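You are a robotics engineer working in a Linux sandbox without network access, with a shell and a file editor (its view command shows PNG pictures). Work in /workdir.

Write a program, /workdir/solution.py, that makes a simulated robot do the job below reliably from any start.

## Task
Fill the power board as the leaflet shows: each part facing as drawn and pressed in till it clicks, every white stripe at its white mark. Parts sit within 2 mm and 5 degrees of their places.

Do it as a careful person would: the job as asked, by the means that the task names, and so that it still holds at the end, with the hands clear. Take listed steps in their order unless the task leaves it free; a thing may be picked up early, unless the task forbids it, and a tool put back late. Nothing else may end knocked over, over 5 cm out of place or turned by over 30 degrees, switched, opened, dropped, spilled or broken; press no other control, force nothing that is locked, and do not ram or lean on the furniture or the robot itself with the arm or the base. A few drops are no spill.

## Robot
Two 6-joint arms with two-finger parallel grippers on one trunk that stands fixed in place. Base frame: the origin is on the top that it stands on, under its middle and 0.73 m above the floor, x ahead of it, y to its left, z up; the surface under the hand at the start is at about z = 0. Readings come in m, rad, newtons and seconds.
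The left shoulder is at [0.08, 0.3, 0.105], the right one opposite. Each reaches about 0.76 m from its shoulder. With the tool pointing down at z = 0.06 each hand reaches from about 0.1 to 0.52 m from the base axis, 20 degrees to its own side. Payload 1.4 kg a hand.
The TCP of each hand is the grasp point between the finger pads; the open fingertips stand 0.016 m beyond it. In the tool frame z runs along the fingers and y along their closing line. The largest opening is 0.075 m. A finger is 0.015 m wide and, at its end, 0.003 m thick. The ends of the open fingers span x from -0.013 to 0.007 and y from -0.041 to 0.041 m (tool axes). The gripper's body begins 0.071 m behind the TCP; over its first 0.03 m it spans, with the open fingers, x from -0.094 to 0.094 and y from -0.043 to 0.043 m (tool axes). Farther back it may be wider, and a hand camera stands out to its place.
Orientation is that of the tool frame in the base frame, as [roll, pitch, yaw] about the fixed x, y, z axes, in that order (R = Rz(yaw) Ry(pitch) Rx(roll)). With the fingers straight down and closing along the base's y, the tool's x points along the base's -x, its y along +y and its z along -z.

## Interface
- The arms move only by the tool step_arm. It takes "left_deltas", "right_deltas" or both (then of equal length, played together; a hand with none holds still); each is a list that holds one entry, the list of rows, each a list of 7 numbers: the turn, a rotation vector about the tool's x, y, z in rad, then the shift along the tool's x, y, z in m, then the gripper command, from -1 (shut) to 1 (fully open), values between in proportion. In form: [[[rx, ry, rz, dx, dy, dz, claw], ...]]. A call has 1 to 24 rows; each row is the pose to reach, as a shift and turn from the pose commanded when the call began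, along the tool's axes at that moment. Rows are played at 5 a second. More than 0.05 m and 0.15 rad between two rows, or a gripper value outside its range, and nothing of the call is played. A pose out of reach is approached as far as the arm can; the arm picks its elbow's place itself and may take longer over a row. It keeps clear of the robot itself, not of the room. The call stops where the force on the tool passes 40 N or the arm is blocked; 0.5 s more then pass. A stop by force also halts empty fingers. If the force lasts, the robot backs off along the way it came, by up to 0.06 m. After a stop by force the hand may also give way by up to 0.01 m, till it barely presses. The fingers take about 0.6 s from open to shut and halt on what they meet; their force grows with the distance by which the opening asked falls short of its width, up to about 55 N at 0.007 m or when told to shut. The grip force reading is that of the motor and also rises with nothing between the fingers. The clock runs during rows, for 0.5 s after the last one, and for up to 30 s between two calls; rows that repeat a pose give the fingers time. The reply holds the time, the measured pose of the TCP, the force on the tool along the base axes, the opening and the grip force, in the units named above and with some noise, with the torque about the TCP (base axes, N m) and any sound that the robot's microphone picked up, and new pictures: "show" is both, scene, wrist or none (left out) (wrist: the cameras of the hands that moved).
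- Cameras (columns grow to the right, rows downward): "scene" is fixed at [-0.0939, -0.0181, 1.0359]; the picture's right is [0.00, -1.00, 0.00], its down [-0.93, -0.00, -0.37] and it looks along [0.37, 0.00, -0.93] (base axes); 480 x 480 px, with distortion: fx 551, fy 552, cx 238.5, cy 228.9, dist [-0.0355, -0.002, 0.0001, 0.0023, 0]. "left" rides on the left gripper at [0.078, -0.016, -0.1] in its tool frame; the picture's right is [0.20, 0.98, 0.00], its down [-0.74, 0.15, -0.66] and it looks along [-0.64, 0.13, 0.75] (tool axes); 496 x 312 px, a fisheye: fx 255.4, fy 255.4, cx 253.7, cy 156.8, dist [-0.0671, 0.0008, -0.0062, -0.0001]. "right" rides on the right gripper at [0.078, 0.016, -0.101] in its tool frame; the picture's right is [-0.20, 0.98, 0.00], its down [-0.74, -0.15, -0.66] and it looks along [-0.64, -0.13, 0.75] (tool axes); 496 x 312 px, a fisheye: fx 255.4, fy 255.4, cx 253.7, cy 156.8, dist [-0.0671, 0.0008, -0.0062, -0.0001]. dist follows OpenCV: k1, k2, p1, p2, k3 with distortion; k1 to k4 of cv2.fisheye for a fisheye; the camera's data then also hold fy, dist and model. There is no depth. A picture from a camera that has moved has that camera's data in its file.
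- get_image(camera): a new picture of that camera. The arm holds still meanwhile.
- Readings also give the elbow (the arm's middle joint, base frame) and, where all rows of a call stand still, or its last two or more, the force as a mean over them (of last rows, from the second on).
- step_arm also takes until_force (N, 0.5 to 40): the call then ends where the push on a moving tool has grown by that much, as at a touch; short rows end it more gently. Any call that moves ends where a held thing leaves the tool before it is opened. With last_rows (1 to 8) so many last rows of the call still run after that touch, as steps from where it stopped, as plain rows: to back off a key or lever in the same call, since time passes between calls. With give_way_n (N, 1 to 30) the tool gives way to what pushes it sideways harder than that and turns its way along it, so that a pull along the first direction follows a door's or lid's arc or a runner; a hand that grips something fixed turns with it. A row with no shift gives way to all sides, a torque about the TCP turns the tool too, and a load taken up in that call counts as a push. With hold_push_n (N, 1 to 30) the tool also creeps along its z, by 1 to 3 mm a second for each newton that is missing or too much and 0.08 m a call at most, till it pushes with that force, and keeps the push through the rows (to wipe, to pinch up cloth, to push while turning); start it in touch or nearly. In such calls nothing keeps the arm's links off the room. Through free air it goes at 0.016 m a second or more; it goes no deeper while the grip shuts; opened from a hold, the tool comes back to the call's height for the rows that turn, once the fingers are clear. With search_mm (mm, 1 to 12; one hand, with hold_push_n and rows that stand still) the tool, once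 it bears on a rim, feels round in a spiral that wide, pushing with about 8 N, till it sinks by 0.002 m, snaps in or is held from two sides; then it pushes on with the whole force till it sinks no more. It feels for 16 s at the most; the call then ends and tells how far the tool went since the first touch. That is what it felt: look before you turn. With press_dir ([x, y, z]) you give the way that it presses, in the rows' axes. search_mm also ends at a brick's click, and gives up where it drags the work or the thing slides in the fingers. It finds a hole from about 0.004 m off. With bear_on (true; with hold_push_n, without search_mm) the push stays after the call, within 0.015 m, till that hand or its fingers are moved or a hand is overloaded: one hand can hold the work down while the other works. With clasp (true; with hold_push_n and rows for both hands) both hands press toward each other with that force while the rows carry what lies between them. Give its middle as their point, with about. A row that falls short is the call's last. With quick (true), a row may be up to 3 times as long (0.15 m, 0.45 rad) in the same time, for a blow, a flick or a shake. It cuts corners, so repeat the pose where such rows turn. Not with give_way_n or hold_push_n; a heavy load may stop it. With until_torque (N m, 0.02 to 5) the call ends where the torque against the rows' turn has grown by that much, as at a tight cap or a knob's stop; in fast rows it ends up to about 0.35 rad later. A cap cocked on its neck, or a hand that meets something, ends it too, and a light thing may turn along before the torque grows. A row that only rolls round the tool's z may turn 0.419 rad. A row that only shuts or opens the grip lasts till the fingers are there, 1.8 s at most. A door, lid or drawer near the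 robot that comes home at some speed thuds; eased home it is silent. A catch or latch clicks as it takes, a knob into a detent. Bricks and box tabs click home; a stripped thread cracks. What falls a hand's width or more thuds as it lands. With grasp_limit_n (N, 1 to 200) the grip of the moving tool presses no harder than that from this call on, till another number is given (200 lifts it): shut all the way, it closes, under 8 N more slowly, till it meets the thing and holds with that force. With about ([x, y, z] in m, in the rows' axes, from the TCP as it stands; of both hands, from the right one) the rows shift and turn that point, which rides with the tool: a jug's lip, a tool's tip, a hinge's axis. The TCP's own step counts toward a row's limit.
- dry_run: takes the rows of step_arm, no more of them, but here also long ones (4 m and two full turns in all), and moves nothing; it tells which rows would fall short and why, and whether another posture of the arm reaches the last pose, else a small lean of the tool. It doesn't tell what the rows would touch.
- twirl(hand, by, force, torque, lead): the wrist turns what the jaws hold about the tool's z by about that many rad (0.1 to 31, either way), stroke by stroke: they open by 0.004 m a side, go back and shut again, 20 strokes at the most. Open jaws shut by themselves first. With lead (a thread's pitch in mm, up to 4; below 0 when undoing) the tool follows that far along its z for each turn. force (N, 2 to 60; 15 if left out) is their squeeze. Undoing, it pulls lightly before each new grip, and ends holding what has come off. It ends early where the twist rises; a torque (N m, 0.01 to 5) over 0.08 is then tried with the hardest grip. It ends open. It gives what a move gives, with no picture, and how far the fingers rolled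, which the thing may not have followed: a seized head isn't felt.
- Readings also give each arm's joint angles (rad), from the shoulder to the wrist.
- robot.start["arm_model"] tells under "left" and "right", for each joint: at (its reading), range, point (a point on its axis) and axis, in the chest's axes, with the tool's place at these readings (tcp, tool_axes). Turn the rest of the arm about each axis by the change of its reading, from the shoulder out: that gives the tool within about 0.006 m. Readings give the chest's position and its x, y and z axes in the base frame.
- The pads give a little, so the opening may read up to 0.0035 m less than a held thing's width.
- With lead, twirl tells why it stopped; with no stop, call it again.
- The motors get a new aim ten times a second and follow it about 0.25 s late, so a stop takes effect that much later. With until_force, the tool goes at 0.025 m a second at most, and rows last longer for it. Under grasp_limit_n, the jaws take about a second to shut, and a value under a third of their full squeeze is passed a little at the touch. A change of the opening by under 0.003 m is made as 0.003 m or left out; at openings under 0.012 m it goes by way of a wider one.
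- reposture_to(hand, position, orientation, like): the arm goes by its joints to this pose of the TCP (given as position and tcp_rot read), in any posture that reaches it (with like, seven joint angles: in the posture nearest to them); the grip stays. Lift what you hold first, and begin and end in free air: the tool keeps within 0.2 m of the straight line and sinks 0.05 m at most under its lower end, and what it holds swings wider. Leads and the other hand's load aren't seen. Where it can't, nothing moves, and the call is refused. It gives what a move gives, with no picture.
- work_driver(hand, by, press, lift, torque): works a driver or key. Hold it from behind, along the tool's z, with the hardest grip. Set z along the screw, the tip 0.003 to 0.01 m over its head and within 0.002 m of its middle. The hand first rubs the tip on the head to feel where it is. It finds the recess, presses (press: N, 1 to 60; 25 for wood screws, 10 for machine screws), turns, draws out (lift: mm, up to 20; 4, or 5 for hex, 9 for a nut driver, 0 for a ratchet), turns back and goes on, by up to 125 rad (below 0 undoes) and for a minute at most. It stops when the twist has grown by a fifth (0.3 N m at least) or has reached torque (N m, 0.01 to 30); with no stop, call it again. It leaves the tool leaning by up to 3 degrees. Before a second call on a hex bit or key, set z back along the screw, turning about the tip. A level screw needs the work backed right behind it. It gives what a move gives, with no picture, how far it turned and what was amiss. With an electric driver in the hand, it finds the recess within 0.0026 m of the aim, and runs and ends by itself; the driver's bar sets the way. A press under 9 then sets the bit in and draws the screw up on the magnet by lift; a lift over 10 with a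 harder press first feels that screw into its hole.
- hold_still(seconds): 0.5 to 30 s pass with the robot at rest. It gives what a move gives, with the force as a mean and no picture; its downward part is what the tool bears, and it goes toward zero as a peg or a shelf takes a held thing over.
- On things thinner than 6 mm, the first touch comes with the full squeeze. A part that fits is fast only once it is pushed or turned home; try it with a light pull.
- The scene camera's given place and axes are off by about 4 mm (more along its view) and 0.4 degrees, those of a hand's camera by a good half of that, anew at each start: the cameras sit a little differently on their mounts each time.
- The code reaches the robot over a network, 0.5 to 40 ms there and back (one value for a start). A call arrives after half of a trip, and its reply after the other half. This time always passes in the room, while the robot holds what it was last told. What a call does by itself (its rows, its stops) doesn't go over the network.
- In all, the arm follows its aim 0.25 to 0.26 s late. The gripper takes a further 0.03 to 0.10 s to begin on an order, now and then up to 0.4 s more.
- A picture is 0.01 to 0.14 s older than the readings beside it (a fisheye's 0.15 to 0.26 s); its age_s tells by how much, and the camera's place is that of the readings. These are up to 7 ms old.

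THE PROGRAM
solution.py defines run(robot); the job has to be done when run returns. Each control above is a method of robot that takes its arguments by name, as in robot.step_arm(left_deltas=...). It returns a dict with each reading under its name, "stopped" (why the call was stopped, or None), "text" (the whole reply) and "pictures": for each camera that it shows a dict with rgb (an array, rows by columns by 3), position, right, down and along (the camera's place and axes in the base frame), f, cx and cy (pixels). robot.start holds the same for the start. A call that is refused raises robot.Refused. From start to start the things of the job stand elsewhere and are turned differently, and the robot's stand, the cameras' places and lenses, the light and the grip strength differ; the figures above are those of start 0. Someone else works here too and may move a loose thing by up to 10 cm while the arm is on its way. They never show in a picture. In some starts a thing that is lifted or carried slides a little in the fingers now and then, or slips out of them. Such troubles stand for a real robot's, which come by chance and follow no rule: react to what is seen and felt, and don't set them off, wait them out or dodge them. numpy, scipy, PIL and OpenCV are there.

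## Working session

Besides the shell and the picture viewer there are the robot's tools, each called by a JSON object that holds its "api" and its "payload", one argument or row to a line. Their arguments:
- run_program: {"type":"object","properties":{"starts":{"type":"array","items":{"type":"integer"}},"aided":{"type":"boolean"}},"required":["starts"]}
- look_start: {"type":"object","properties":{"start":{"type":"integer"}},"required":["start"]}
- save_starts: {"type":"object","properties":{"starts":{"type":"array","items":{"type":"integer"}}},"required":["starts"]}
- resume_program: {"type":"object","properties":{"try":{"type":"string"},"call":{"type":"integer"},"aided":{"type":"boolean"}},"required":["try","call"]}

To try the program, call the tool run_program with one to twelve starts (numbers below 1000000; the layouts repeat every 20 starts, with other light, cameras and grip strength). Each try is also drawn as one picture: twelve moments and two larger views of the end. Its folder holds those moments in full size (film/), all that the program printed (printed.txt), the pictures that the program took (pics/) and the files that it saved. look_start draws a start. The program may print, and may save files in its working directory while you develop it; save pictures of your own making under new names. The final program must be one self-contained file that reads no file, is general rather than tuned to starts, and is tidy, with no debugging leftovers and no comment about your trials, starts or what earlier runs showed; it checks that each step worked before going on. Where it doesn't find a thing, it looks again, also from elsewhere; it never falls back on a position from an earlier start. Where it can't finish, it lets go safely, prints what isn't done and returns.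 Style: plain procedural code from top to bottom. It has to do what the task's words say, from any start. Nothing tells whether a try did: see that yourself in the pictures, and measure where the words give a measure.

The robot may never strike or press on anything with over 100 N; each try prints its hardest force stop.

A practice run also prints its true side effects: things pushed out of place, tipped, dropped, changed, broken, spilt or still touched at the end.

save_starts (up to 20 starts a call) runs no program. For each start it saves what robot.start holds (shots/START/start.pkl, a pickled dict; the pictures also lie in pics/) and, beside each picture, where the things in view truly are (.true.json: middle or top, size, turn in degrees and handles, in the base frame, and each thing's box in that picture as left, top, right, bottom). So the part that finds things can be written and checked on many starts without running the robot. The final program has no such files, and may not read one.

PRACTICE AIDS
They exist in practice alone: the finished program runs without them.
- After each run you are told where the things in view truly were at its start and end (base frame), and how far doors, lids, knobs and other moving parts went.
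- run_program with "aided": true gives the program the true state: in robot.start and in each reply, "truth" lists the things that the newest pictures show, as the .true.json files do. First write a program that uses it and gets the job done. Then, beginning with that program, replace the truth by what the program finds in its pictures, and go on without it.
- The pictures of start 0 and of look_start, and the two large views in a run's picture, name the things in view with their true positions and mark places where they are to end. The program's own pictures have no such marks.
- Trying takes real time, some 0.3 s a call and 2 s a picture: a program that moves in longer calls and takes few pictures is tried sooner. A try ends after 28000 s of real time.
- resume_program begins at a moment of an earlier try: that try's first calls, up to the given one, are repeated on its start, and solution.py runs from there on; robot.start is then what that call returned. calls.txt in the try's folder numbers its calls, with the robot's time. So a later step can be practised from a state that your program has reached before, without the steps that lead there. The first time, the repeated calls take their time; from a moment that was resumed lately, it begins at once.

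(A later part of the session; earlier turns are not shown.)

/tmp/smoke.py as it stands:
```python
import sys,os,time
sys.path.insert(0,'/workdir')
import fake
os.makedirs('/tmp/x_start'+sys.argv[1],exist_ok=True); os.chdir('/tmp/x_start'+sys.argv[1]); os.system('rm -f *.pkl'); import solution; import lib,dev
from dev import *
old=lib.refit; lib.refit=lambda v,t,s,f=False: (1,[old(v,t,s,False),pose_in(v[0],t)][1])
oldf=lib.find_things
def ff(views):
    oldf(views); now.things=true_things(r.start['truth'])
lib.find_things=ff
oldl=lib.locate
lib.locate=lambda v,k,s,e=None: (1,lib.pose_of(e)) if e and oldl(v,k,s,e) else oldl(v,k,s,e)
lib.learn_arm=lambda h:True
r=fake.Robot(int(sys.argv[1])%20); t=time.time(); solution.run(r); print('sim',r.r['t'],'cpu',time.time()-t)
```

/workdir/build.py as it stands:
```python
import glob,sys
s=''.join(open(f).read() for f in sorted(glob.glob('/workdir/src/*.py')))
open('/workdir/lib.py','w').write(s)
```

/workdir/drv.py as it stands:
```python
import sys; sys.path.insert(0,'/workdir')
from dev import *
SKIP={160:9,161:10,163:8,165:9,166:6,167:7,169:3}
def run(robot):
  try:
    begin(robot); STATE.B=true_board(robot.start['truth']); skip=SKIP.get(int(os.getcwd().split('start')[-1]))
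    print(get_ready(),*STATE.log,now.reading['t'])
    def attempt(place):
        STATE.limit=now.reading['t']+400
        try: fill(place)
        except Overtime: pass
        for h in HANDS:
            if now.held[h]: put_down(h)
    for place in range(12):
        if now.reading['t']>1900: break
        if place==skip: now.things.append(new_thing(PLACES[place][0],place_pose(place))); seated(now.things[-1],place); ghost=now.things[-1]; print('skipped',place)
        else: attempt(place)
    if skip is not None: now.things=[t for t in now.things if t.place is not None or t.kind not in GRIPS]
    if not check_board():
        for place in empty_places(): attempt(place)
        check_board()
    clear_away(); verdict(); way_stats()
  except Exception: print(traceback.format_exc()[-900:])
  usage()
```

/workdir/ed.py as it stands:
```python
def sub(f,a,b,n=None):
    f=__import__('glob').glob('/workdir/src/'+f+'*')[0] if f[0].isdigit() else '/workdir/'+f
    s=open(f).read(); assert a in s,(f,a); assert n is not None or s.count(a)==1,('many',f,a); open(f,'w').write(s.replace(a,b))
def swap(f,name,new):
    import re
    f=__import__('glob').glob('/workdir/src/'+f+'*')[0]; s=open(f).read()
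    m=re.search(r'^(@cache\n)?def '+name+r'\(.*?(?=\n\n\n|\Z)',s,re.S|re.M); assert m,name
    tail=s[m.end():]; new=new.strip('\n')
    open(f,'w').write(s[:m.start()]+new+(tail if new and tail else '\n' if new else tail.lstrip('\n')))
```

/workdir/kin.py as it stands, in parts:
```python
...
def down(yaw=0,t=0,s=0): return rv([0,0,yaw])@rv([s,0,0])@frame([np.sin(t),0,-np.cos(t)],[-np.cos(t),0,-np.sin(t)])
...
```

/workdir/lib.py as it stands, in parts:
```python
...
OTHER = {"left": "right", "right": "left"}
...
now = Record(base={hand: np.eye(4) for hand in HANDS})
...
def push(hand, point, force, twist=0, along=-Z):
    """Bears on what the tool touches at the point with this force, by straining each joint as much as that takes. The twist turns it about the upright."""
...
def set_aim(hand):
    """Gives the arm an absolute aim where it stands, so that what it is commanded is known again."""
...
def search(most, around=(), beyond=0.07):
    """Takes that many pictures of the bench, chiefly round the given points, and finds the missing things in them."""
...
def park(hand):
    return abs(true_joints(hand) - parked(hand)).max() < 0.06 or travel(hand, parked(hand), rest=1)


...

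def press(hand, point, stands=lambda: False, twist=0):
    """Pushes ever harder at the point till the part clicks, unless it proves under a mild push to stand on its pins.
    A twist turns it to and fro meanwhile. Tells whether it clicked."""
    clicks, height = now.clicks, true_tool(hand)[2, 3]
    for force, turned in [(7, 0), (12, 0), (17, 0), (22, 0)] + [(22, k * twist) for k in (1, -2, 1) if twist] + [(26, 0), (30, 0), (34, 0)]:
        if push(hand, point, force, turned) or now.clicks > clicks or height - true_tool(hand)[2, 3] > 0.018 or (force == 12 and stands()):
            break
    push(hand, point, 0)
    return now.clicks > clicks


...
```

```bash
cd /workdir; ls runs | tail -12; ls runs/039_167; grep -n "out of reach" runs/039_167/trace.txt | head -10; grep -n "out of reach" runs/039_160/trace.txt | head -10; cat dev.py | head -80; cat src/25_room.py
```

```text
036_start213
036_start214
037_start205
038_start205
039_start160
039_start161
039_start163
039_start165
039_start166
039_start167
039_start169
039_start174
from lib import *
import lib,pickle,time,os,inspect,traceback,resource
np.set_printoptions(precision=4,suppress=True,linewidth=200)
LIVE='runs' in os.getcwd() or 'x_start' in os.getcwd()
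TRACE=open('trace.txt','w') if LIVE else None
def trace(*a):
    if TRACE: print(*[str(x).replace(', ',',') for x in a],file=TRACE,flush=True)
def mm(v,d=1): return (np.asarray(v)*1000).round(d).tolist() if d else (np.asarray(v)*1000).round().astype(int).tolist()
def deg(v): return np.degrees(v).round(1).tolist()
def dump(name,d):
    if LIVE:
        with open(name,'ab') as f: pickle.dump(d,f)
def loads(path):
    out=[]
    with open(path,'rb') as f:
        while f.peek(1): out.append(pickle.load(f))
    return out
def said(r): return [l for l in r['text'].split('\n') if l and not l.startswith(('t:','left_','right_','chest','left joints','right joints'))]
KIND={'striped capacitor':'capacitor','board relay':'relay','ring choke':'choke','finned rectifier':'rectifier','board transformer':'transformer','terminal block':'terminal block','cartridge fuse':'fuse','control card':'control card','pink parts pad':'pink pad','grey parts pad':'grey pad'}
def true_pose(t):
    k=KIND[t['name']]; m=model_of(k)
    R=turn(np.radians(t['yaw'])*Z)@turn(np.radians(t['tilt'])*X)@turn((0 if k=='capacitor' else np.pi/2)*Z)
    if k=='fuse': R=turn(np.radians(t['yaw']+90)*Z)
    if 'pad' in k: return pose(R,[*t['centre'][:2],0])
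    return pose(R,np.array(t['centre'])-R@m.middle)
def true_board(T):
    tr={x['name']:x for x in T}
    c=np.array(tr['gas nozzle']['centre'])-[.01,.4,0] if 'gas nozzle' in tr else np.array(tr['fan housing']['centre'])-[.01,-.405,0]
    return shift([c[0],c[1],BOARD_TOP])
def true_things(T,B=None):
    B=true_board(T) if B is None else B
    return [new_thing(KIND[t['name']],board_pose()@inverse(B)@true_pose(t)) for t in T if t['name'] in KIND]
def off(thing,place,P=None):
    P=pose_of(thing) if P is None else P
    g=min((gap(place_pose(place)@s,P) for s in likenesses(thing.kind)),key=lambda g:np.linalg.norm(g[:3]))
    return f"t{deg(g[:3])} s{mm(P[:3,3]-place_pose(place)[:3,3])}"
def wrap(name):
    def deco(f):
        old=getattr(lib,name); new=lambda *a,**k: f(old,*a,**k); setattr(lib,name,new); globals()[name]=new
    return deco
STATE=Record(truth=[],pic=-1,log=[],pecks=0,known={},limit=1e9)
class Overtime(Exception): pass
def callers(n=2): return '/'.join([f.function for f in inspect.stack(0)[2:] if f.function not in('<lambda>','_','deco','<listcomp>','<genexpr>')][:n])
@wrap('play')
def _(old,aims,opening=None,**o):
    try: t='slip'; t=old(aims,opening,**o); return t
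    finally:
        r=now.reading
        trace('   ',r['t'],callers(2),t or '',said(r) or '',*[f"{h[0]} p{mm(true_tool(h)[:3,3])} e{mm(now.aim[h]-read_joints(h),0)} f{r[h+'_ft_force']} w{r[h+'_width']*1000:.1f}" for h in aims])
def compact(v):
    return dict(rgb=v.rgb.astype(np.uint8),lens=v.lens,camera=v.camera,hand=v.hand,marks=v.marks,board=board_pose(),balls=v.balls,t=now.reading['t'],q=getattr(v,'q',None),
                tool=tool_in(v,v.hand) if v.hand!='scene' else None,truth=STATE.truth,errors=now.errors,things=[(t.kind,pose_in(v,t),t.hand,t.place) for t in now.things])
@wrap('look')
def _(old,name):
    if name in HANDS and not now.strained[name] and abs(now.aim[name]-read_joints(name)).max()>0.035: lib.play({name:[now.aim[name]]*3}); STATE.waits=getattr(STATE,'waits',0)+1
    r=now.robot.get_image(camera=name); STATE.truth=r.get('truth',[]); STATE.known.update({(t['name'],tuple(np.round(t['centre'],2))):t for t in STATE.truth}); v=make_view(name,r['pictures'][name]); STATE.pic+=1; v.n=STATE.pic
    dump('views.pkl',compact(v)|dict(tag=callers(2))); trace(f'  view#{v.n} {name} m{v.marks}',callers(2),*(['SNAP'] if 'snap' in r.get('text','') else [])); return v
FITS=[0]
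def truth_near(view,thing,P):
    c=carry(P,thing.model.middle); T=[t for t in STATE.truth if KIND.get(t['name'])==thing.kind]
    if not T or not hasattr(STATE,'B'): return ''
    t=min(T,key=lambda t:np.linalg.norm(t['centre']-c)); return f"true{mm(carry(board_pose()@inverse(STATE.B),np.array(t['centre']))-c,0)}y{t['yaw']:.0f}t{t['tilt']:.0f}"
@wrap('refit')
def _(old,views,thing,spread,flip=False):
    view=views[0]; start=pose_in(view,thing); score,P=old(views,thing,spread,flip); tag=callers(2)
    dump('fits.pkl',dict(n=getattr(view,'n',-1),n2=getattr(views[-1],'n',-1),kind=thing.kind,start=start,P=P,score=score,tag=tag,spread=spread))
    g=gap(start,P); o=np.sort(thing.odds); second=(thing.odds.round(2).tolist() if len(o)==4 else np.round([thing.odds[3:34].max(),thing.odds[36:].max()],2).tolist() if len(o)>4 else '') if flip else ''
    trace(f"  fit#{FITS[0]} {thing.kind[:5]} s{score:.2f} t{deg(g[:3])} d{mm(carry(P,thing.model.middle)-carry(start,thing.model.middle))}",second,truth_near(view,thing,P)); FITS[0]+=1
    return score,P
def say_miss(hand,G): g=gap(true_tool(hand),G); return f"{deg(g[:3])}{mm(g[3:])}"
@wrap('settle')
def _(old,hand,G,*a,**k):
    m=say_miss(hand,G); r=old(hand,G,*a,**k); trace('  settle',m,'->',say_miss(hand,G)); return r
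def step(name,letter):
    @wrap(name)
    def _(old,hand,*a):
        trace(name.upper(),hand,getattr(a[0],'kind','') if a else '',now.reading['t']); STATE.pecks=0; r='slip'
        try: r=old(hand,*a); return r
        finally:
            STATE.log.append(letter+hand[0]+{True:'',False:'!',None:'?','slip':'SLIP'}[r]+(str(STATE.pecks) if STATE.pecks else '')); trace('=>',STATE.log[-1])


# ---------------------------------------------------------------- the robot's shape and what it must keep clear of (mm)

FINGER = [(16, -11, 5, 3), (-10, -26, 8, 10), (-35, -56, 8, 19), (-50, -88, 8, 24)]
ARM_BALLS = [(1, 0, 0, 70, 40), (1, 0, 0, 135, 40), (1, 0, 0, 200, 40), (1, 0, 0, 264, 50), (2, 35, 0, 50, 42), (2, 95, 0, 60, 35),
             (2, 145, 0, 60, 33), (2, 195, 0, 60, 33), (2, 245, 0, 60, 43), (3, 35, 0, 35, 38), (3, 74, 0, 55, 38), (4, -5, 0, 0, 38)]
BENCH = [(-79, 79, -121, 121, 14), (-75.5, 75.5, -111, 111, 21.5), (-61, 61, 106, 121, 25), (-61, 61, -121, -106, 25),
         (-6, 26, 384, 416, 80), (-118, -62, 432, 478, 39), (-55, 75, -470, -340, 44), (-131, -89, -533, -347, 27), (-140, 105, -780, -505, 28),
         (-25, 55, 478, 590, 112), (-140, 60, 480, 700, 25)]
LEAFLETS = [(-800, -352), (-221, 221), (318, 820)]


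def finger_balls():
    """Balls (x, y, z, radius) that fill a finger; y runs outward from its pad."""
    table, balls = np.array(FINGER[::-1], float), []
    for z in (14.5, 11, 7, 2, -4, -11, -19, -28, -38, -49):
        low, high, thick = (np.interp(z, table[:, 0], table[:, k]) for k in (1, 2, 3))
        count = int((high - low) / max(0.8 * thick, 5)) + 1
        balls += [(x, thick / 2, z, thick / 2) for x in np.linspace(low + thick / 2, high - thick / 2, count)]
    return np.array(balls) * MM


FINGER_BALLS = finger_balls()


def hand_balls(hand, opening):
    """Balls that fill the gripper, in the tool's frame."""
    body = [(x, y, -73, 18) for x in (-76, -55, -34, -13) for y in (-25, 0, 25)] + [(-44, 0, -103, 32), (-44, 0, -133, 32), (-74, 0, -95, 20)]
    camera = [(x, -SIDE[hand] * x / 5, -116, 9) for x in (-5, 10, 25, 40, 55)] + [(81, -16 * SIDE[hand], -108, 19)]
    finger = FINGER_BALLS + [0, opening / 2, 0, 0]
    return np.concatenate([finger, finger * [1, -1, 1, 1], np.array(body + camera) * MM])


def move_balls(M, balls):
    middles = carry(M, balls[:, :3])
    return np.concatenate([middles, np.broadcast_to(balls[:, 3:], middles.shape[:-1] + (1,))], -1)


def arm_balls(hand, q):
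    frames, balls = links(hand, q), np.array(ARM_BALLS)
    return np.concatenate([move_balls(frames[k], balls[balls[:, 0] == k, 1:] * MM) for k in (1, 2, 3, 4)], -2)


def block(M, low, high):
    """A box between two corners in the frame M: the pose that leads into its own frame, and its half size."""
    low, high = np.array(low) * MM, np.array(high) * MM
    return inverse(M @ shift((low + high) / 2)), (high - low) / 2


def foot_blocks():
    return [block(shift([0.06, y, 0]), *box) for y in (-0.3, 0.3) for box in (((-40, -100, 0), (40, 100, 22)), ((-45, -45, 0), (55, 45, 140)))]


def fixed_blocks():
    """The table, the robot's feet and mast, and the fittings round the board."""
    level, base = board_pose() @ shift(-now.errors[2] * Z), np.eye(4)
    blocks = [block(base, (-2000, -2000, -500), (2000, 2000, 0)), block(base, (-45, -45, 0), (45, 45, 25)),
              block(base, (-25, -25, 0), (25, 25, 900)), *foot_blocks()]
    blocks += [block(level, (x0, y0, 0), (x1, y1, top)) for x0, x1, y0, y1, top in BENCH]
    return blocks + [block(level @ pose(turn(0.55 * Y), [0.176, 0, 0]), (0, y0, 0), (200, y1, 320)) for y0, y1 in LEAFLETS]


def block_distances(balls, blocks):
    """How far each ball (last axis but one) is from the nearest block."""
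    flat = np.nan_to_num(balls.reshape(-1, 4).astype(np.float32))
    low, high = flat[:, :3].min(0), flat[:, :3].max(0)
    nearest = np.full(len(flat), 0.1, np.float32)
    for into, half in blocks:
        if (abs(carry(into, (low + high) / 2)) - half - abs(into[:3, :3]) @ (high - low) / 2).max() < 0.1:
            out = abs(np.float32(into[:3, :3]) @ flat[:, :3].T + np.float32(into[:3, 3:])) - np.float32(half[:, None])
            nearest = np.minimum(nearest, np.sqrt((np.maximum(out, 0) ** 2).sum(0)) + np.minimum(out.max(0), 0))
    return (nearest - flat[:, 3]).reshape(balls.shape[:-1])


def ball_distance(a, b):
    """The least distance between two sets of balls, or between those of two stacks."""
    a, b = a.astype(np.float32), b.astype(np.float32)
    squares = (a[..., :3] ** 2).sum(-1)[..., None] + (b[..., :3] ** 2).sum(-1)[..., None, :] - 2 * a[..., :3] @ np.swapaxes(b[..., :3], -1, -2)
    return (np.sqrt(np.maximum(squares, 0)) - a[..., 3:] - b[..., None, :, 3]).min((-1, -2))


def rough_balls(hand, opening, load=()):
    """Fewer and larger balls round the gripper and its load."""
    finger = np.array([(-3, 2, 9, 9), (-7, 4, -6, 16), (-8, 8, -28, 18), (-35, 8, -30, 18), (-10, 12, -48, 18), (-42, 12, -50, 18),
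                       (-72, 12, -52, 18)]) * MM + [0, opening / 2, 0, 0]
    return np.concatenate([finger, finger * [1, -1, 1, 1], hand_balls(hand, opening)[2 * len(FINGER_BALLS):], np.reshape(load, (-1, 4))])


def width_of(hand):
    return now.reading[hand + "_width"]


def body_balls(hand, q, opening=None):
    tool = rough_balls(hand, width_of(hand) if opening is None else opening, load_balls(hand))
    return np.concatenate([arm_balls(hand, q), move_balls(tool_pose(hand, q), tool)], -2)


def self_room(hand, q, opening):
    """The room that is left before the robot's controller, which goes by the joints' readings, keeps the hand off the feet, its upper arm or the mast."""
    frames, balls = links(hand, q - now.errors[ARM_ERRORS[hand]][:6]), rough_balls(hand, opening)
    feet = [block(now.base[hand] @ shift([0.06, y, 0]), (-17, -wide, 0), (17, wide, top)) for y in (-0.3, 0.3) for wide, top in ((82, 48), (17, 150))]
    upper_arm = [block(np.eye(4), (-34, -15, -22), (18, 15, 264))]
    mast = move_balls(inverse(frames[-1]) @ now.base[hand], np.array([(0, 0, 37.5, 54)]) * MM)
    room = np.minimum(block_distances(move_balls(frames[-1], balls), feet), block_distances(move_balls(inverse(frames[1]) @ frames[-1], balls), upper_arm))
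    return np.minimum(room.min(-1) - 0.018, ball_distance(mast, hand_balls(hand, opening)))


def clearance(hand, q, blocks, other=None, opening=None):
    """The room round the arm at each set of joint angles. The other arm's balls count as 1 cm larger."""
    opening = width_of(hand) if opening is None else opening
    balls = body_balls(hand, q, opening)
    room = np.minimum(block_distances(balls[..., 2:, :], blocks).min(-1), self_room(hand, q, opening))
    return room if other is None else np.minimum(room, ball_distance(balls, other) - 0.01)


def within_limits(q, margin=0.05):
    return ((q > LIMITS[:, 0] + margin) & (q < LIMITS[:, 1] - margin)).all(-1)


def way_is_free(hand, path, blocks, other, ends, margin):
    """Whether the arm keeps that far clear along the path, or nearly as far as its ends are, near them."""
    fine = np.concatenate([np.linspace(a, b, int(abs(b - a).max() / 0.07) + 2) for a, b in zip(path, path[1:])])
    needed = np.minimum.reduce([np.minimum(room - 0.003 + 0.05 * abs(fine - q).max(1), margin) for q, room in ends])
    return all((clearance(hand, fine[k::4], blocks, other) > needed[k::4]).all() for k in (2, 0, 1, 3) if len(fine) > k)


def find_way(hand, goal, blocks, margin):
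    """A path of joint angles to the goal, straight or by way of one or two other postures; None where there is none."""
    start, other = true_joints(hand), body_balls(OTHER[hand], true_joints(OTHER[hand]))
    ends = [(q, clearance(hand, q, blocks, other)) for q in (start, goal)]
    if way_is_free(hand, [start, goal], blocks, other, ends, margin):
        return [goal]
    count = 500
    scatter = now.chance.normal(size=(count, 1, 6)) * now.chance.uniform(0.05, 0.6, (count, 1, 1)) * [0.7, 1, 1, 1, 0.7, 0.7]
    shares = np.sort(now.chance.uniform(-0.3, 1.3, (count, 2, 1)).clip(0, 1), 1)
    vias = start + shares * (goal - start) + scatter
    vias = vias[within_limits(vias).all(1)]
    vias = vias[(clearance(hand, vias, blocks, other) > margin).all(1)]
    lengths = [sum(np.linalg.norm(b - a) for a, b in zip([start, *via], [*via, goal])) for via in vias]
    return next(([*via, goal] for via in vias[np.argsort(lengths)] if way_is_free(hand, [start, *via, goal], blocks, other, ends, margin)), None)


def depth_image(view, balls, blocks):
    """For each pixel, how far away the nearest of the balls and blocks is; zero outside the lens's circle."""
    height, width = view.rgb.shape[:2]
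    lines = rays(view.lens, np.stack(np.meshgrid(np.arange(0.5, width, 2), np.arange(0.5, height, 2)), -1)).reshape(-1, 3)
    depth = np.where(lines[:, 2] > 0.5, 9, 0).astype(np.float32)
    for into, half in blocks:
        M = into @ view.camera
        pace = np.float32(M[:3, :3] @ lines.T + 1e-9)
        a, b = np.float32(-half - M[:3, 3])[:, None] / pace, np.float32(half - M[:3, 3])[:, None] / pace
        enter, leave = np.minimum(a, b).max(0), np.maximum(a, b).min(0)
        depth = np.where((enter < leave) & (enter > 0), np.minimum(depth, enter), depth)
    depth = cv2.resize(depth.reshape(height // 2, width // 2), (width, height), interpolation=cv2.INTER_NEAREST)
    nearest, middles = np.full_like(depth, 9), carry(inverse(view.camera), balls[:, :3])
    ranges = np.linalg.norm(middles, axis=1)
    for k in np.argsort(-ranges):
        if ranges[k] > 2 * balls[k, 3] + 0.02 and middles[k, 2] > 0.35 * ranges[k]:
            radius = view.lens["f"] * np.arcsin(balls[k, 3] / ranges[k]) * (1.1 + 0.15 * (1 - middles[k, 2] / ranges[k])) + 2.5
            cv2.circle(nearest, np.round(project(view.lens, middles[k])).astype(int), int(radius), float(ranges[k]), -1)
    return np.minimum(depth, nearest)ls: cannot access 'runs/039_167': No such file or directory
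grep: runs/039_167/trace.txt: No such file or directory
grep: runs/039_160/trace.txt: No such file or directory
```

```bash
cd /workdir; for s in 167 160; do grep -n "out of reach" runs/039_start$s/trace.txt | cut -c1-420 | head -3; done; grep -n "out of reach" runs/0{2[5-9],3}*_start*/trace.txt | grep -c "other arm";  grep -l "other arm" runs/0{2[5-9],3}*_start*/trace.txt; head -c 600 runs/039_start167/calls.txt; ls runs/039_start167
```

```text
1358:    1292.4 push/press out of reach ['right hand out of reach,approached as far as the arm can: row 3 (row 3: the arm would meet the other arm; short by 0.003 m and 0.0 rad)'] r p[400.5,-107.8,73.2] e[0,0,0,0,0,0] f[-0.4,0.9,14.7] w33.8
1368:    1303.2 push/press out of reach ['right hand out of reach,approached as far as the arm can: row 2 (row 2: the arm would meet the other arm; short by 0.006 m and 0.017 rad)'] r p[399.8,-106.4,73.3] e[0,0,0,0,0,0] f[-3.8,-3.0,8.6] w33.8
1378:    1314.2 push/press out of reach ['right hand out of reach,approached as far as the arm can: row 2 (row 2: the arm would meet the other arm; short by 0.007 m and 0.017 rad)'] r p[400.1,-106.7,73.4] e[0,0,0,0,0,0] f[0.0,-0.1,10.7] w33.8
926:    869.1 push/press out of reach ['left hand out of reach,approached as far as the arm can: row 1 (row 1: the arm would meet the other arm; short by 0.004 m and 0.0 rad)'] l p[340.9,76.2,43.9] e[0,0,0,0,0,0] f[1.4,-0.8,30.1] w29.4
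946:    887.0 push/press out of reach ['left hand out of reach,approached as far as the arm can: row 1 (row 1: the arm would meet the other arm; short by 0.004 m and 0.0 rad)'] l p[340.7,76.3,43.6] e[0,0,0,0,0,0] f[-0.6,0.6,31.3] w29.4
966:    904.8 push/press out of reach ['left hand out of reach,approached as far as the arm can: row 1 (row 1: the arm would meet the other arm; short by 0.004 m and 0.0 rad)'] l p[340.9,76.1,43.5] e[0,0,0,0,0,0] f[0.7,-0.4,31.4] w29.4
44
runs/026_start90/trace.txt
runs/026_start92/trace.txt
runs/026_start94/trace.txt
runs/032_start134/trace.txt
runs/032_start135/trace.txt
runs/035_start149/trace.txt
runs/035_start152/trace.txt
runs/039_start160/trace.txt
runs/039_start167/trace.txt
1 0.8 s reposture_to
2 2.5 s step_arm
3 3.3 s reposture_to
4 5.0 s step_arm
5 5.1 s get_image
6 8.2 s step_arm
7 9.9 s step_arm
8 10.0 s get_image
9 12.3 s step_arm
10 13.8 s step_arm
11 16.4 s step_arm
12 16.4 s get_image
13 19.2 s step_arm
14 19.2 s get_image
15 20.8 s step_arm
16 23.5 s step_arm
17 26.1 s step_arm
18 26.1 s get_image
19 27.9 s step_arm
20 29.4 s step_arm
21 31.6 s step_arm
22 31.6 s get_image
23 33.5 s step_arm
24 35.1 s step_arm
25 36.6 s step_arm
26 39.2 s step_arm
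27 39.3 s get_image
28 42.6 s step_arm
29 42.6 s get_image
30 44.8 s step_arm
31 46.4 s step_arm
32 49.5 s scalls.txt
film
film.png
fits.pkl
pics
printed.txt
solution.py
trace.txt
views.pkl
```

```bash
cd /workdir; for f in $(grep -l "other arm" runs/0{2[5-9],3}*_start*/trace.txt); do echo $f $(grep -c "other arm" $f); grep "other arm" $f | awk '{print $1,$2}' | tr '\n' ' '; echo; done; sed -n 1345,1372p runs/039_start167/trace.txt | cut -c1-250; sed -n 912,935p runs/039_start160/trace.txt | cut -c1-250
```

```text
runs/026_start90/trace.txt 4
915.4 peck/seek_and_press 1032.4 push/press 1035.9 follow/glide 1138.8 peck/seek_and_press 
runs/026_start92/trace.txt 8
680.1 follow/travel 681.6 follow/travel 683.1 follow/travel 684.6 follow/travel 686.1 follow/travel 687.6 follow/travel 1431.6 push/press 1444.5 push/press 
runs/026_start94/trace.txt 2
637.2 follow/travel 638.7 follow/travel 
runs/032_start134/trace.txt 3
703.1 push/press 725.5 push/press 748.3 push/press 
runs/032_start135/trace.txt 2
1315.3 follow/glide 1497.2 push/press 
runs/035_start149/trace.txt 2
612.1 push/press 615.5 follow/glide 
runs/035_start152/trace.txt 7
974.8 follow/glide 1494.4 push/press 1506.3 push/press 1518.3 push/press 1530.3 push/press 1542.6 push/press 1546.0 follow/glide 
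runs/039_start160/trace.txt 8
869.1 push/press 887.0 push/press 904.8 push/press 922.6 push/press 939.7 push/press 956.2 push/press 973.1 push/press 989.6 push/press 
runs/039_start167/trace.txt 8
1292.4 push/press 1303.2 push/press 1314.2 push/press 1325.0 push/press 1336.0 push/press 1346.7 push/press 1357.5 push/press 1368.0 push/press 
    1281.7 follow/glide   r p[400.9,-107.1,83.1] e[-5,24,-2,0,-5,16] f[-0.3,0.7,1.2] w33.8
   way left 0.035 1 travel/watch/insert
    1285.4 follow/travel   l p[264.8,-12.0,109.8] e[4,11,-12,12,15,-6] f[-0.8,4.7,-1.9] w44.7
 watch True [-143,175,150] angle 81.8 cpu0.9
  view#202 right m1 hold_look/insert
  view#203 left m1 hold_look/insert
  fit#142 capac s0.75 t[0.0,-0.3,-1.5] d[-0.1,-0.1,0.0] [-7.0,-7.0] true[0,0,-1]y-90t1
 aim [0.0,-0.0,0.0,1.2]
    1289.7 peck/seek_and_press   r p[400.9,-107.6,76.4] e[-4,47,-28,15,-6,-10] f[-3.8,-1.1,2.0] w33.8
  view#204 right m1 hold_look/seek_and_press
  fit#143 capac s0.69 t[0.1,-0.1,1.1] d[-0.1,-0.4,0.7]  true[0,0,-2]y-88t1
 landed [0.6,0.4,6.5,3.7] tilt [7,-6]
    1291.3 push/press   r p[401.2,-108.3,74.4] e[1,51,19,-10,-19,4] f[0.1,1.3,8.3] w33.8
    1292.4 push/press out of reach ['right hand out of reach,approached as far as the arm can: row 3 (row 3: the arm would meet the other arm; short by 0.003 m and 0.0 rad)'] r p[400.5,-107.8,73.2] e[0,0,0,0,0,0] f[-0.4,0.9,14.7] w33.8
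    1293.8 push/press   r p[400.8,-108.1,73.0] e[2,0,-11,3,2,4] f[-1.8,-0.4,12.3] w33.8
    1294.9 follow/glide   r p[400.6,-107.4,73.0] e[1,-2,-33,19,2,4] f[-4.0,-2.2,9.8] w33.8
    1296.5 follow/glide   r p[401.4,-107.8,73.0] e[2,-21,-34,23,1,4] f[-3.5,-2.5,7.6] w33.8
 aim [-0.3,-0.8,1.6,0.4]
    1300.6 peck/seek_and_press   r p[400.6,-107.2,76.1] e[-7,32,-12,4,-6,-10] f[-5.1,-2.8,0.8] w33.8
  view#205 right m1 hold_look/seek_and_press
  fit#144 capac s0.74 t[0.2,0.2,0.9] d[-0.2,0.0,0.3]  true[0,0,-1]y-88t1
 landed [-0.1,0.5,6.2,1.6] tilt [2,3]
    1302.2 push/press   r p[400.4,-106.8,74.1] e[-1,50,21,-13,-18,3] f[-4.2,-2.8,8.0] w33.8
    1303.2 push/press out of reach ['right hand out of reach,approached as far as the arm can: row 2 (row 2: the arm would meet the other arm; short by 0.006 m and 0.017 rad)'] r p[399.8,-106.4,73.3] e[0,0,0,0,0,0] f[-3.8,-3.0,8.6] w33.8
    1304.7 push/press   r p[399.9,-106.3,72.8] e[1,-5,-3,-3,2,0] f[-1.0,-1.5,8.9] w33.8
    1305.8 follow/glide   r p[400.7,-105.9,73.0] e[1,-18,-23,13,1,0] f[-2.4,-1.8,4.4] w33.8
    1307.4 follow/glide   r p[400.6,-105.7,73.8] e[1,-34,-38,25,2,0] f[-5.0,-3.6,-0.4] w33.8
 aim [-0.3,-0.9,1.5,-0.0]
  view#153 left m9 hold_look/seek_and_press
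  view#154 right m0 hold_look/seek_and_press
  fit#90 trans s1.09 t[1.4,0.0,0.4] d[-0.0,0.7,0.6]  true[0,0,-2]y-91t2
 landed [0.2,0.1,1.8,-1.0] tilt [11,10]
    861.3 push/press   l p[344.5,76.3,53.7] e[-2,40,28,-13,-14,0] f[0.0,-1.4,9.3] w29.4
    862.7 push/press   l p[344.2,75.9,52.7] e[0,63,42,-31,-34,0] f[-0.4,1.6,13.1] w29.4
  view#155 left m7 hold_look/press
  view#156 right m0 hold_look/press
  fit#91 trans s1.00 t[0.8,-0.2,0.1] d[-0.1,0.6,1.0]  true[0,0,-2]y-91t1
 pressed [0.2,0.3,1.0,-1.8] tilt [14,11]
    864.4 push/press   l p[343.5,75.6,51.0] e[0,83,54,-47,-51,1] f[-0.3,-0.7,18.6] w29.4
    865.7 push/press   l p[343.5,76.1,49.9] e[3,105,67,-64,-67,1] f[0.6,-0.4,24.0] w29.4
    867.1 push/press   l p[342.1,76.4,48.0] e[2,120,76,-77,-80,-1] f[-1.7,1.1,26.3] w29.4
    868.4 push/press   l p[341.5,76.8,44.5] e[3,131,88,-89,-93,0] f[3.0,-1.7,30.5] w29.4
    869.1 push/press out of reach ['left hand out of reach,approached as far as the arm can: row 1 (row 1: the arm would meet the other arm; short by 0.004 m and 0.0 rad)'] l p[340.9,76.2,43.9] e[0,0,0,0,0,0] f[1.4,-0.8,30.1] w29.4
    870.5 push/press   l p[341.3,76.9,43.3] e[2,-6,-5,3,3,3] f[0.1,0.6,28.7] w29.4
    871.8 follow/glide   l p[343.7,76.2,49.0] e[3,-21,-36,44,1,3] f[-1.4,0.2,22.8] w29.4
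    873.3 follow/glide   l p[343.5,75.9,49.7] e[3,-34,-47,51,1,1] f[-2.0,2.4,17.5] w29.4
 aim [0.1,-0.6,-1.0,-2.3]
    877.5 peck/seek_and_press   l p[344.4,77.8,53.5] e[-4,25,-25,19,-12,-8] f[-5.5,2.2,-2.7] w29.4
  view#157 left m9 hold_look/seek_and_press
  view#158 right m0 hold_look/seek_and_press
  fit#92 trans s1.08 t[0.1,-0.7,0.1] d[0.0,0.1,0.5]  true[0,0,-2]y-91t0
 landed [-0.4,0.6,0.9,-0.9] tilt [11,2]
```

```bash
cd /workdir; cat > /tmp/e1.py <<'EOF'
from ed import *
sub('60','''def press(hand, point, stands''','''def bear_down(hand, point, force, twist):
    """Pushes down. Where the robot holds the arm back, it eases off and pushes again with the other arm out of the way. Returns why it stopped."""
    for _ in range(2):
        trouble = push(hand, point, force, twist)
        if trouble != "out of reach":
            break
        set_aim(hand)
        park(OTHER[hand])
    return trouble


def press(hand, point, stands''')
sub('60','''        if push(hand, point, force, turned) or now.clicks''','''        if bear_down(hand, point, force, turned) or now.clicks''')
EOF
PYTHONPATH=. python /tmp/e1.py; python build.py; cat src/70_job.py src/00_head.py; sed -n 80,200p dev.py | cut -c1-220 | grep -n "press\|push" ; wc lib.py; python -m pyflakes lib.py 2>&1 | head
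```

```text
# ---------------------------------------------------------------- the job

def loose_parts():
    return [thing for thing in now.things if thing.kind in GRIPS and thing.place is None and thing.hand is None]


def in_the_way(place):
    """The loose parts that lie on the board at the place or close beside it."""
    room, found = thing_blocks(model_of(PLACES[place][0]), shift(np.array(PLACES[place][1]) * MM)), []
    for thing in loose_parts():
        points = np.insert(carry(thing.pose, thing.model.edge), 3, 0, -1)
        if ((abs(points[:, :2]) < (0.072, 0.108)).all(1) & (block_distances(points, room) < 0.022)).any():
            found.append(thing)
    return found


def due_parts(place):
    """The parts to take up next: those that lie in the way, else those that belong at the place."""
    return in_the_way(place) or [thing for thing in loose_parts() if thing.kind == PLACES[place][0]]


def take_stock(place):
    """Finds what has been lost, and makes sure how the parts for this place lie."""
    for attempt in range(4):
        lost, now.lost = now.lost, []
        if lost and attempt % 2 == 0:
            search(4, lost)
        if (lost and attempt % 2) or not due_parts(place):
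            search(12)
        for thing in due_parts(place):
            if thing.clearness is None:
                examine(thing)
        if due_parts(place) and not now.lost:
            break


def best_pick(things, place):
    """The hand, the part and the grasp that lead most easily to the place, else any that takes a part up; None where there is none."""
    options = [(hand, thing, with_pinning(hand, thing, pickings(hand, thing, pose_of(thing)))) for thing in things for hand in HANDS]
    ways = [(way.cost, hand, thing, way.grasp) for hand, thing, grasps in options if (way := way_on(hand, thing, place, grasps))]
    ways += [(grasps.cost[0] + (8 if thing.fumbles >= 2 else 1000), hand, thing, pick_from(grasps, 0)) for hand, thing, grasps in options if len(grasps.T)]
    return min(ways, key=lambda way: way[0])[1:] if ways else None


def take_up(place):
    """Takes up a part for the place. Where none can be gripped, it shoves one into the open."""
    take_stock(place)
    things, clicks = [thing for thing in due_parts(place) if thing.clearness], now.clicks
    lodged = [thing for thing in things if on_clips(thing, place)]
    if lodged and lodged[0].fumbles < 2:
        lodged[0].clearness, lodged[0].fumbles = None, lodged[0].fumbles + 1
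        push_home(lodged[0], place)
    elif choice := best_pick([thing for thing in things if thing.fumbles < 3], place):
        hand, thing, grasp = choice
        worked = pick(hand, thing, grasp)
        thing.setbacks, thing.fumbles = 0, {True: 0, None: thing.fumbles + 0.6, False: thing.fumbles + 1}[worked]
        if worked is False:
            thing.clearness = None
            thing.failures.append((hand, grasp.T))
    elif things:
        thing = things[now.chance.integers(len(things))]
        if not pad_under(thing) and (plan := best_shove(thing)):
            shove(plan.hand, thing, plan)
        thing.clearness, thing.fumbles, thing.shoves = None, 0, thing.shoves + 1
        if now.clicks > clicks and any(thing is other for other in lodged):
            seated(thing, place)
        elif thing.shoves > 3:
            refute(thing)


def bring_on(hand, place):
    """Presses the held part in or hands it over. Where neither will do, it lays the part down."""
    thing = now.held[hand]
    held = Record(T=inverse(thing.pose)[None], width=np.array([width_of(hand)]), hold=np.array([0.005]), cost=np.zeros(1))
    way = way_on(hand, thing, place, held, slack=1) if thing.setbacks < 5 and not in_the_way(place) else None
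    if way is None:
        return put_down(hand, place)
    if way.take is None:
        grasp, worked = way.grasp, insert(hand, thing, place, way.grasp)
    else:
        hand, grasp, worked = OTHER[hand], way.take, hand_over(hand, thing, way)
    thing.setbacks += {True: 0.7, None: 1, False: 2}[worked]
    if worked is False:
        thing.failures.append((hand, grasp.T))


def next_step(place):
    holders = [hand for hand in HANDS if now.held[hand]]
    if holders:
        bring_on(holders[0], place)
    else:
        take_up(place)


def carefully(step, *arguments):
    """Takes a step and gives its result. Where it is broken off, the hands draw back and the result is False."""
    try:
        return step(*arguments)
    except (InterruptedError, ValueError, IndexError, cv2.error, now.robot.Refused) as trouble:
        print("A step was broken off:", trouble)
    for hand in HANDS:
        with suppress(InterruptedError):
            if not now.held[hand]:
                grip(hand, max(width_of(hand), 0.02))
            back_away(hand, Z)
    return False


def empty_places():
    return [place for place in range(len(PLACES)) if not any(thing.place == place for thing in now.things)]


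def fill(place):
    """Works at one place till its part has clicked in. Tells whether it has."""
    for _ in range(40):
        carefully(next_step, place)
        if place not in empty_places():
            return True
    return False


def check_board():
    """Looks at the fitted parts from one side after another till each has shown at its place. A picture counts against a part only where
    it bears out most of the others. A part that plainly isn't there is noted as lost. Tells whether the board is full."""
    fitted, earlier = [thing for thing in now.things if thing.place is not None], {hand: [] for hand in HANDS}
    spots, evidence = np.array([middle_of(thing) for thing in fitted]), np.zeros(len(fitted))
    for hand in HANDS * 4:
        G = vantage(hand, spots, 1.0 * (evidence < 0.2), earlier[hand])[0] if evidence.min() < 0.2 else None
        if G is not None and park(OTHER[hand]) and reach(hand, G):
            earlier[hand].append(true_joints(hand))
            view = look(hand)
            found = np.array([presence(view, thing) for thing in fitted])
            evidence += found if (found > 0.15).sum() >= 2 * (found < 0).sum() else np.maximum(found, 0)
    for k in np.flatnonzero(evidence < -0.3):
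        lose(fitted[k])
    return not empty_places()


def get_ready():
    """Finds the board, learns how the arms err and finds the things on the bench. Tells whether the work can begin."""
    now.unseen = [UNSEEN]
    for hand in HANDS:
        park(hand)
    if not any(find_board() for _ in range(3)):
        return False
    for hand in HANDS:
        if not (learn_arm(hand) or learn_arm(hand)):
            return False
        park(hand)
    search(12, beyond=0)
    if any(map(missing, CUES)):
        search(10)
    return True


def clear_away():
    """Lays down what the hands still hold and draws both arms back."""
    for hand in HANDS:
        if now.held[hand]:
            put_down(hand)
    for hand in HANDS:
        if not park(hand):
            back_away(hand, Z)
            park(hand)


def run(robot):
    begin(robot)
    if any(carefully(get_ready) for _ in range(3)):
        for _ in range(3):
            if not all(map(fill, empty_places())) or carefully(check_board):
                break
    if carefully(clear_away) is False:
        carefully(clear_away)
    if empty_places():
        print("Not fitted:", ", ".join(PLACES[place][0] for place in empty_places()))
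    else:
        print("Every part has clicked into its place.")
"""Fills the power board: finds each part, turns it upright from hand to hand and presses it home."""
from contextlib import suppress
from functools import cache
from itertools import islice
from types import SimpleNamespace as Record

import cv2
import numpy as np
from scipy import ndimage
from scipy.linalg import block_diag
from scipy.spatial import ConvexHull
from scipy.spatial.transform import Rotation

MM = 0.001
HANDS = ("left", "right")
SIDE = {"left": 1, "right": -1}
OTHER = {"left": "right", "right": "left"}
X, Y, Z = np.eye(3)
now = Record(base={hand: np.eye(4) for hand in HANDS})


# ---------------------------------------------------------------- geometry

def turn(vector):
    return cv2.Rodrigues(np.asarray(vector, float))[0]


def turn_vector(R):
    v = np.array([R[2, 1] - R[1, 2], R[0, 2] - R[2, 0], R[1, 0] - R[0, 1]]) / 2
    sine, cosine = np.linalg.norm(v), (np.trace(R) - 1) / 2
    if cosine < -0.95:
        return Rotation.from_matrix(R).as_rotvec()
    return v * np.arctan2(sine, cosine) / max(sine, 1e-12)


def turns(axis, angles):
    """Rotation matrices about one of the axes 0, 1, 2 for an array of angles."""
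    i, j = (axis + 1) % 3, (axis + 2) % 3
    R = np.zeros(np.shape(angles) + (3, 3))
    R[..., axis, axis] = 1
    R[..., i, i] = R[..., j, j] = np.cos(angles)
    R[..., j, i] = np.sin(angles)
    R[..., i, j] = -R[..., j, i]
    return R


def pose(R=np.eye(3), p=(0, 0, 0)):
    R, p = np.asarray(R, float), np.asarray(p, float)
    M = np.zeros(np.broadcast_shapes(R.shape[:-2], p.shape[:-1]) + (4, 4))
    M[..., :3, :3], M[..., :3, 3], M[..., 3, 3] = R, p, 1
    return M


def shift(p):
    return pose(p=p)


def inverse(M):
    R = np.swapaxes(M[..., :3, :3], -1, -2)
    return pose(R, -(R @ M[..., :3, 3:])[..., 0])


def carry(M, points):
    """Points moved by one pose or by each of a stack of poses."""
    moved = np.asarray(points) @ np.swapaxes(M[..., :3, :3], -1, -2)
    return moved + (M[:3, 3] if M.ndim == 2 else M[..., None, :3, 3])


def nudge(v):
    return pose(turn(v[:3]), v[3:])


def gap(A, B):
    """The turn and shift that lead from pose A to pose B, along A's axes."""
    D = inverse(A) @ B
    return np.r_[turn_vector(D[:3, :3]), D[:3, 3]]


def carry_nudge(M):
    """The matrix that takes a small nudge of a frame into the nudge of a pose M that rides on it."""
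    R = M[:3, :3].T
    return np.block([[R, np.zeros((3, 3))], [R @ np.cross(np.eye(3), M[:3, 3]).T, R]])


def unit(v):
    v = np.asarray(v, float)
    return v / (np.linalg.norm(v, axis=-1, keepdims=True) + 1e-12)


def frame(z, x):
    z = unit(z)
    x = unit(x - z * np.sum(x * z, -1, keepdims=True))
    return np.stack(np.broadcast_arrays(x, np.cross(z, x), z), -1)


def grid(*values):
    """Every combination of the values, one array for each argument."""
    return [a.ravel() for a in np.meshgrid(*values, indexing="ij")]


# ---------------------------------------------------------------- arm kinematics

LIMITS = np.array([[-2.583, 3.019], [-1.535, 2.059], [0.035, 3.054], [-1.535, 1.535], [0.035, 3.106], [-2.059, 2.059]])
UPPER_ARM, FOREARM, WRIST, TOOL = 0.264, np.array([0.245, 0, 0.06]), 0.074, np.array([0.044, 0, 0.16626])


def shoulder(hand):
    return np.array([0.06, 0.3 * SIDE[hand], 0.1048])


def links(hand, q):
    """The frames of the six joints and of the tool."""
    s, q = SIDE[hand], np.asarray(q)
    steps = [now.base[hand] @ pose(turns(2, -s * q[..., 0]), shoulder(hand)),
             pose(turns(1, q[..., 1]), [0.02, 0, 0]),
             pose(turns(1, q[..., 2] - np.pi / 2), [0, 0, UPPER_ARM]),
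             pose(turns(1, q[..., 3]), FOREARM),
             pose(turns(2, s * (q[..., 4] - np.pi / 2)), [WRIST, 0, 0]),
             pose(turns(1, np.pi / 2) @ turns(2, -s * q[..., 5])),
             shift(TOOL)]
    frames = steps[:1]
    for step in steps[1:]:
        frames.append(frames[-1] @ step)
    return frames


def tool_pose(hand, q):
    return links(hand, q)[-1]


def joints_for(hand, G):
    """Joint angles for one tool pose or a stack of them; NaN out of reach."""
    s, G = SIDE[hand], inverse(now.base[hand]) @ G
    wrist = G[..., :3, 3] - G[..., :3, :3] @ TOOL - shoulder(hand)
    heading = np.arctan2(wrist[..., 1], wrist[..., 0])
    R = turns(2, -heading) @ G[..., :3, :3]
    pitch, yaw = np.arctan2(-R[..., 2, 2], R[..., 0, 2]), np.arcsin(np.clip(R[..., 1, 2], -1, 1))
    pitch = np.where(pitch < -np.pi / 2, pitch + 2 * np.pi, pitch)
    out = np.hypot(wrist[..., 0], wrist[..., 1]) - 0.02 - WRIST * np.cos(pitch)
    up = wrist[..., 2] + WRIST * np.sin(pitch)
    span = np.hypot(out, up)
    cosine = (span ** 2 + UPPER_ARM ** 2 - FOREARM @ FOREARM) / (2 * span * UPPER_ARM)
    upper = np.arctan2(up, out) + np.arccos(np.where(abs(cosine) < 1, cosine, np.nan))
    fore = np.arctan2(up - UPPER_ARM * np.sin(upper), out - UPPER_ARM * np.cos(upper)) - np.arctan2(FOREARM[2], FOREARM[0])
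    rest = np.swapaxes(turns(1, pitch) @ turns(2, yaw) @ turns(1, np.pi / 2), -1, -2) @ R
    roll = np.arctan2(rest[..., 1, 0], rest[..., 0, 0])
    return np.stack([-s * heading, np.pi / 2 - upper, upper - fore, pitch + fore, np.pi / 2 + s * yaw, -s * roll], -1)


def jacobian(hand, q, at):
    """How the joints turn and shift a frame that rides on the tool, along that frame's axes."""
    s, frames = SIDE[hand], links(hand, q)
    axes = np.array([k * F[:3, i] for F, i, k in zip(frames, (2, 1, 1, 1, 2, 2), (-s, 1, 1, 1, s, -s))])
    arms = at[:3, 3] - np.array([F[:3, 3] for F in frames[:6]])
    return np.r_[(axes @ at[:3, :3]).T, (np.cross(axes, arms) @ at[:3, :3]).T]


# ---------------------------------------------------------------- cameras

def given_place(picture):
    return pose(frame(picture["along"], np.asarray(picture["right"])), picture["position"])


def project(lens, P):
    """Pixels of points that are given in the camera's frame."""
    k, x, y, z = lens["dist"], P[..., 0], P[..., 1], P[..., 2]
    if lens["model"] == "fisheye":
        r = np.hypot(x, y) + 1e-12
        t = np.arctan2(r, z)
        t2 = t * t
        s = np.where(t < 1.25, t * (1 + t2 * (k[0] + t2 * (k[1] + t2 * (k[2] + t2 * k[3])))), 9) / r
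        x, y = s * x, s * y
    else:
        z = np.maximum(z, 1e-3)
        x, y = x / z, y / z
        r2 = np.minimum(x * x + y * y, 2)
        s = 1 + r2 * (k[0] + r2 * (k[1] + r2 * k[4]))
        x, y = x * s + 2 * k[2] * x * y + k[3] * (r2 + 2 * x * x), y * s + k[2] * (r2 + 2 * y * y) + 2 * k[3] * x * y
    return np.stack([lens["cx"] + lens["f"] * x, lens["cy"] + lens["fy"] * y], -1)


def rays(lens, pixels):
    """Unit directions, in the camera's frame, in which the pixels look."""
    k = lens["dist"]
    x, y = (pixels[..., 0] - lens["cx"]) / lens["f"], (pixels[..., 1] - lens["cy"]) / lens["fy"]
    d = t = np.hypot(x, y) + 1e-12
    for _ in range(8):
        t2 = np.minimum(t * t, 1.8)
        t = d / (1 + t2 * (k[0] + t2 * (k[1] + (t2 * (k[2] + t2 * k[3]) if lens["model"] == "fisheye" else 0))))
    if lens["model"] != "fisheye":
        t = np.arctan(t)
    return np.stack([np.sin(t) * x / d, np.sin(t) * y / d, np.cos(t)], -1)


def pixel_jacobian(lens, P):
    """How the pixels of points in the camera's frame change as the points move."""
    here = project(lens, P)
    return np.stack([(project(lens, P + 1e-6 * axis) - here) / 1e-6 for axis in np.eye(3)], -1)


def motion_jacobian(points):
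    """How points move under a small turn and shift of their frame."""
    J = np.zeros(points.shape + (6,))
    for i, axis in enumerate(np.eye(3)):
        J[..., i], J[..., 3 + i] = np.cross(axis, points), axis
    return J


def sample(image, pixels, how=cv2.INTER_LINEAR):
    """The image's values at an array of pixels; zero outside."""
    flat = np.asarray(pixels, np.float32).reshape(-1, 2)
    padded = np.zeros((len(flat) // 512 + 1, 512, 2), np.float32)
    padded.reshape(-1, 2)[:len(flat)] = flat
    values = cv2.remap(image, padded, None, how).reshape((-1,) + image.shape[2:])
    return values[:len(flat)].reshape(pixels.shape[:-1] + image.shape[2:])
10:def _(old,place,view): r=old(place,view); trace(' landed' if 'seek' in callers(1) else ' pressed',mm(r),'tilt',mm(gap(place_pose(place),pose_in(view,now.held[view.hand]))[:2],0)); return r
32:@wrap('press_on_top')
36:@wrap('push_home')
38:@wrap('push')
  2673  19571 144609 lib.py
python3.13: No module named pyflakes
```

```bash
cd /workdir; cat > /tmp/unused.py <<'EOF'
import ast,re,collections
s=open('lib.py').read(); t=ast.parse(s)
words=collections.Counter(re.findall(r'[A-Za-z_][A-Za-z_0-9]*',s))
for n in t.body:
    names=[n.name] if isinstance(n,(ast.FunctionDef,ast.ClassDef)) else [x.id for tg in getattr(n,'targets',[]) for x in ast.walk(tg) if isinstance(x,ast.Name)] if isinstance(n,ast.Assign) else [a.asname or a.name for a in n.names] if isinstance(n,(ast.Import,ast.ImportFrom)) else []
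    for k in names:
        if words[k]<2: print('unused',k)
import builtins
top={x for n in t.body for x in ([n.name] if isinstance(n,ast.FunctionDef) else [y.id for tg in getattr(n,'targets',[]) for y in ast.walk(tg) if isinstance(y,ast.Name)] if isinstance(n,ast.Assign) else [a.asname or a.name for a in n.names] if isinstance(n,(ast.Import,ast.ImportFrom)) else [])}
for f in t.body:
    if isinstance(f,ast.FunctionDef):
        st={x.id for x in ast.walk(f) if isinstance(x,ast.Name) and isinstance(x.ctx,ast.Store)}|{a.arg for x in ast.walk(f) if isinstance(x,ast.arguments) for a in x.args+x.kwonlyargs+([x.vararg] if x.vararg else [])+([x.kwarg] if x.kwarg else [])}|{x.name for x in ast.walk(f) if isinstance(x,(ast.FunctionDef,ast.ExceptHandler)) and x.name}
        ld={x.id for x in ast.walk(f) if isinstance(x,ast.Name) and isinstance(x.ctx,ast.Load)}
        for k in ld-st-top-set(dir(builtins)): print('undefined',f.name,k)
        for k in st-ld-{'_',f.name}: print('unread',f.name,k)
print([l for l in s.split('\n') if re.search(r'print\(|open\(|truth|trial|start \d|debug',l)])
print(max(map(len,s.split('\n'))))
EOF
python /tmp/unused.py; cp drv.py solution.py; time PYTHONPATH=.:$PYTHONPATH timeout 400 python /tmp/smoke.py 3 2>&1 | tail -15 | cut -c1-200; cp lib.py solution.py; cp lib.py v/lib_040.py
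```

```text
['def draw_print():', 'PRINT, MARKS = draw_print(), print_marks()', '        print("A step was broken off:", trouble)', '        print("Not fitted:", ", ".join(PLACES[place][0] for place in empty_places()))', '        print("Every part has clicked into its place.")']
188
2 rel E1.0 E1.0 Pl Hl 7N Ir2 90s 
3 rel Pl Hl 0N Ir1 65s 
4 ter E1.0(5/180) Pr Hr 0N Il1 83s 
5 cho E1.0(11/179) Pl Hl Hr 0N Il1 110s 
6 tra E1.0(5/180) Pl Hl Hr 0N Il1 104s 
7 con E1.0 Pr Hr 0N Il1 72s 
8 rec E1.0(5/180) Pr Hr 7N Il2 69s 
9 cap E1.0 E1.0 E1.0 Pr Hr 12N Il1 103s 
10 cap Pl Hl 0N Ir1 72s 
11 cap Pl Hl 7N Ir2 73s 
CHECK True 8 [-5.6, -5.3, -4.6, -4.5, -5.8, -6.1, -4.1, -5.7, -6.8, -6.9, -7.1, -4.1] 59s
VERDICT 0fus:d129z-24a-79t81 1fus:d124z-24a-79t81 2rel:d202z-21a-61t90 3rel:d217z-21a-61t90 4ter:d77z-20a-24t90 5cho:d106z-26a21t95 6tra:d373z-15a-24t139 7con:d176z-26a-147t90 8rec:d272z-25a-94t90 9ca
ways 0.035:86/73/2 0.027:0/2/0 0.02:0/0/0 cpu7
t1213 cpu96 mem551
sim 1213.3000000000002 cpu 82.09770154953003
real	1m22.575s
user	1m31.736s
sys	0m4.153s
```

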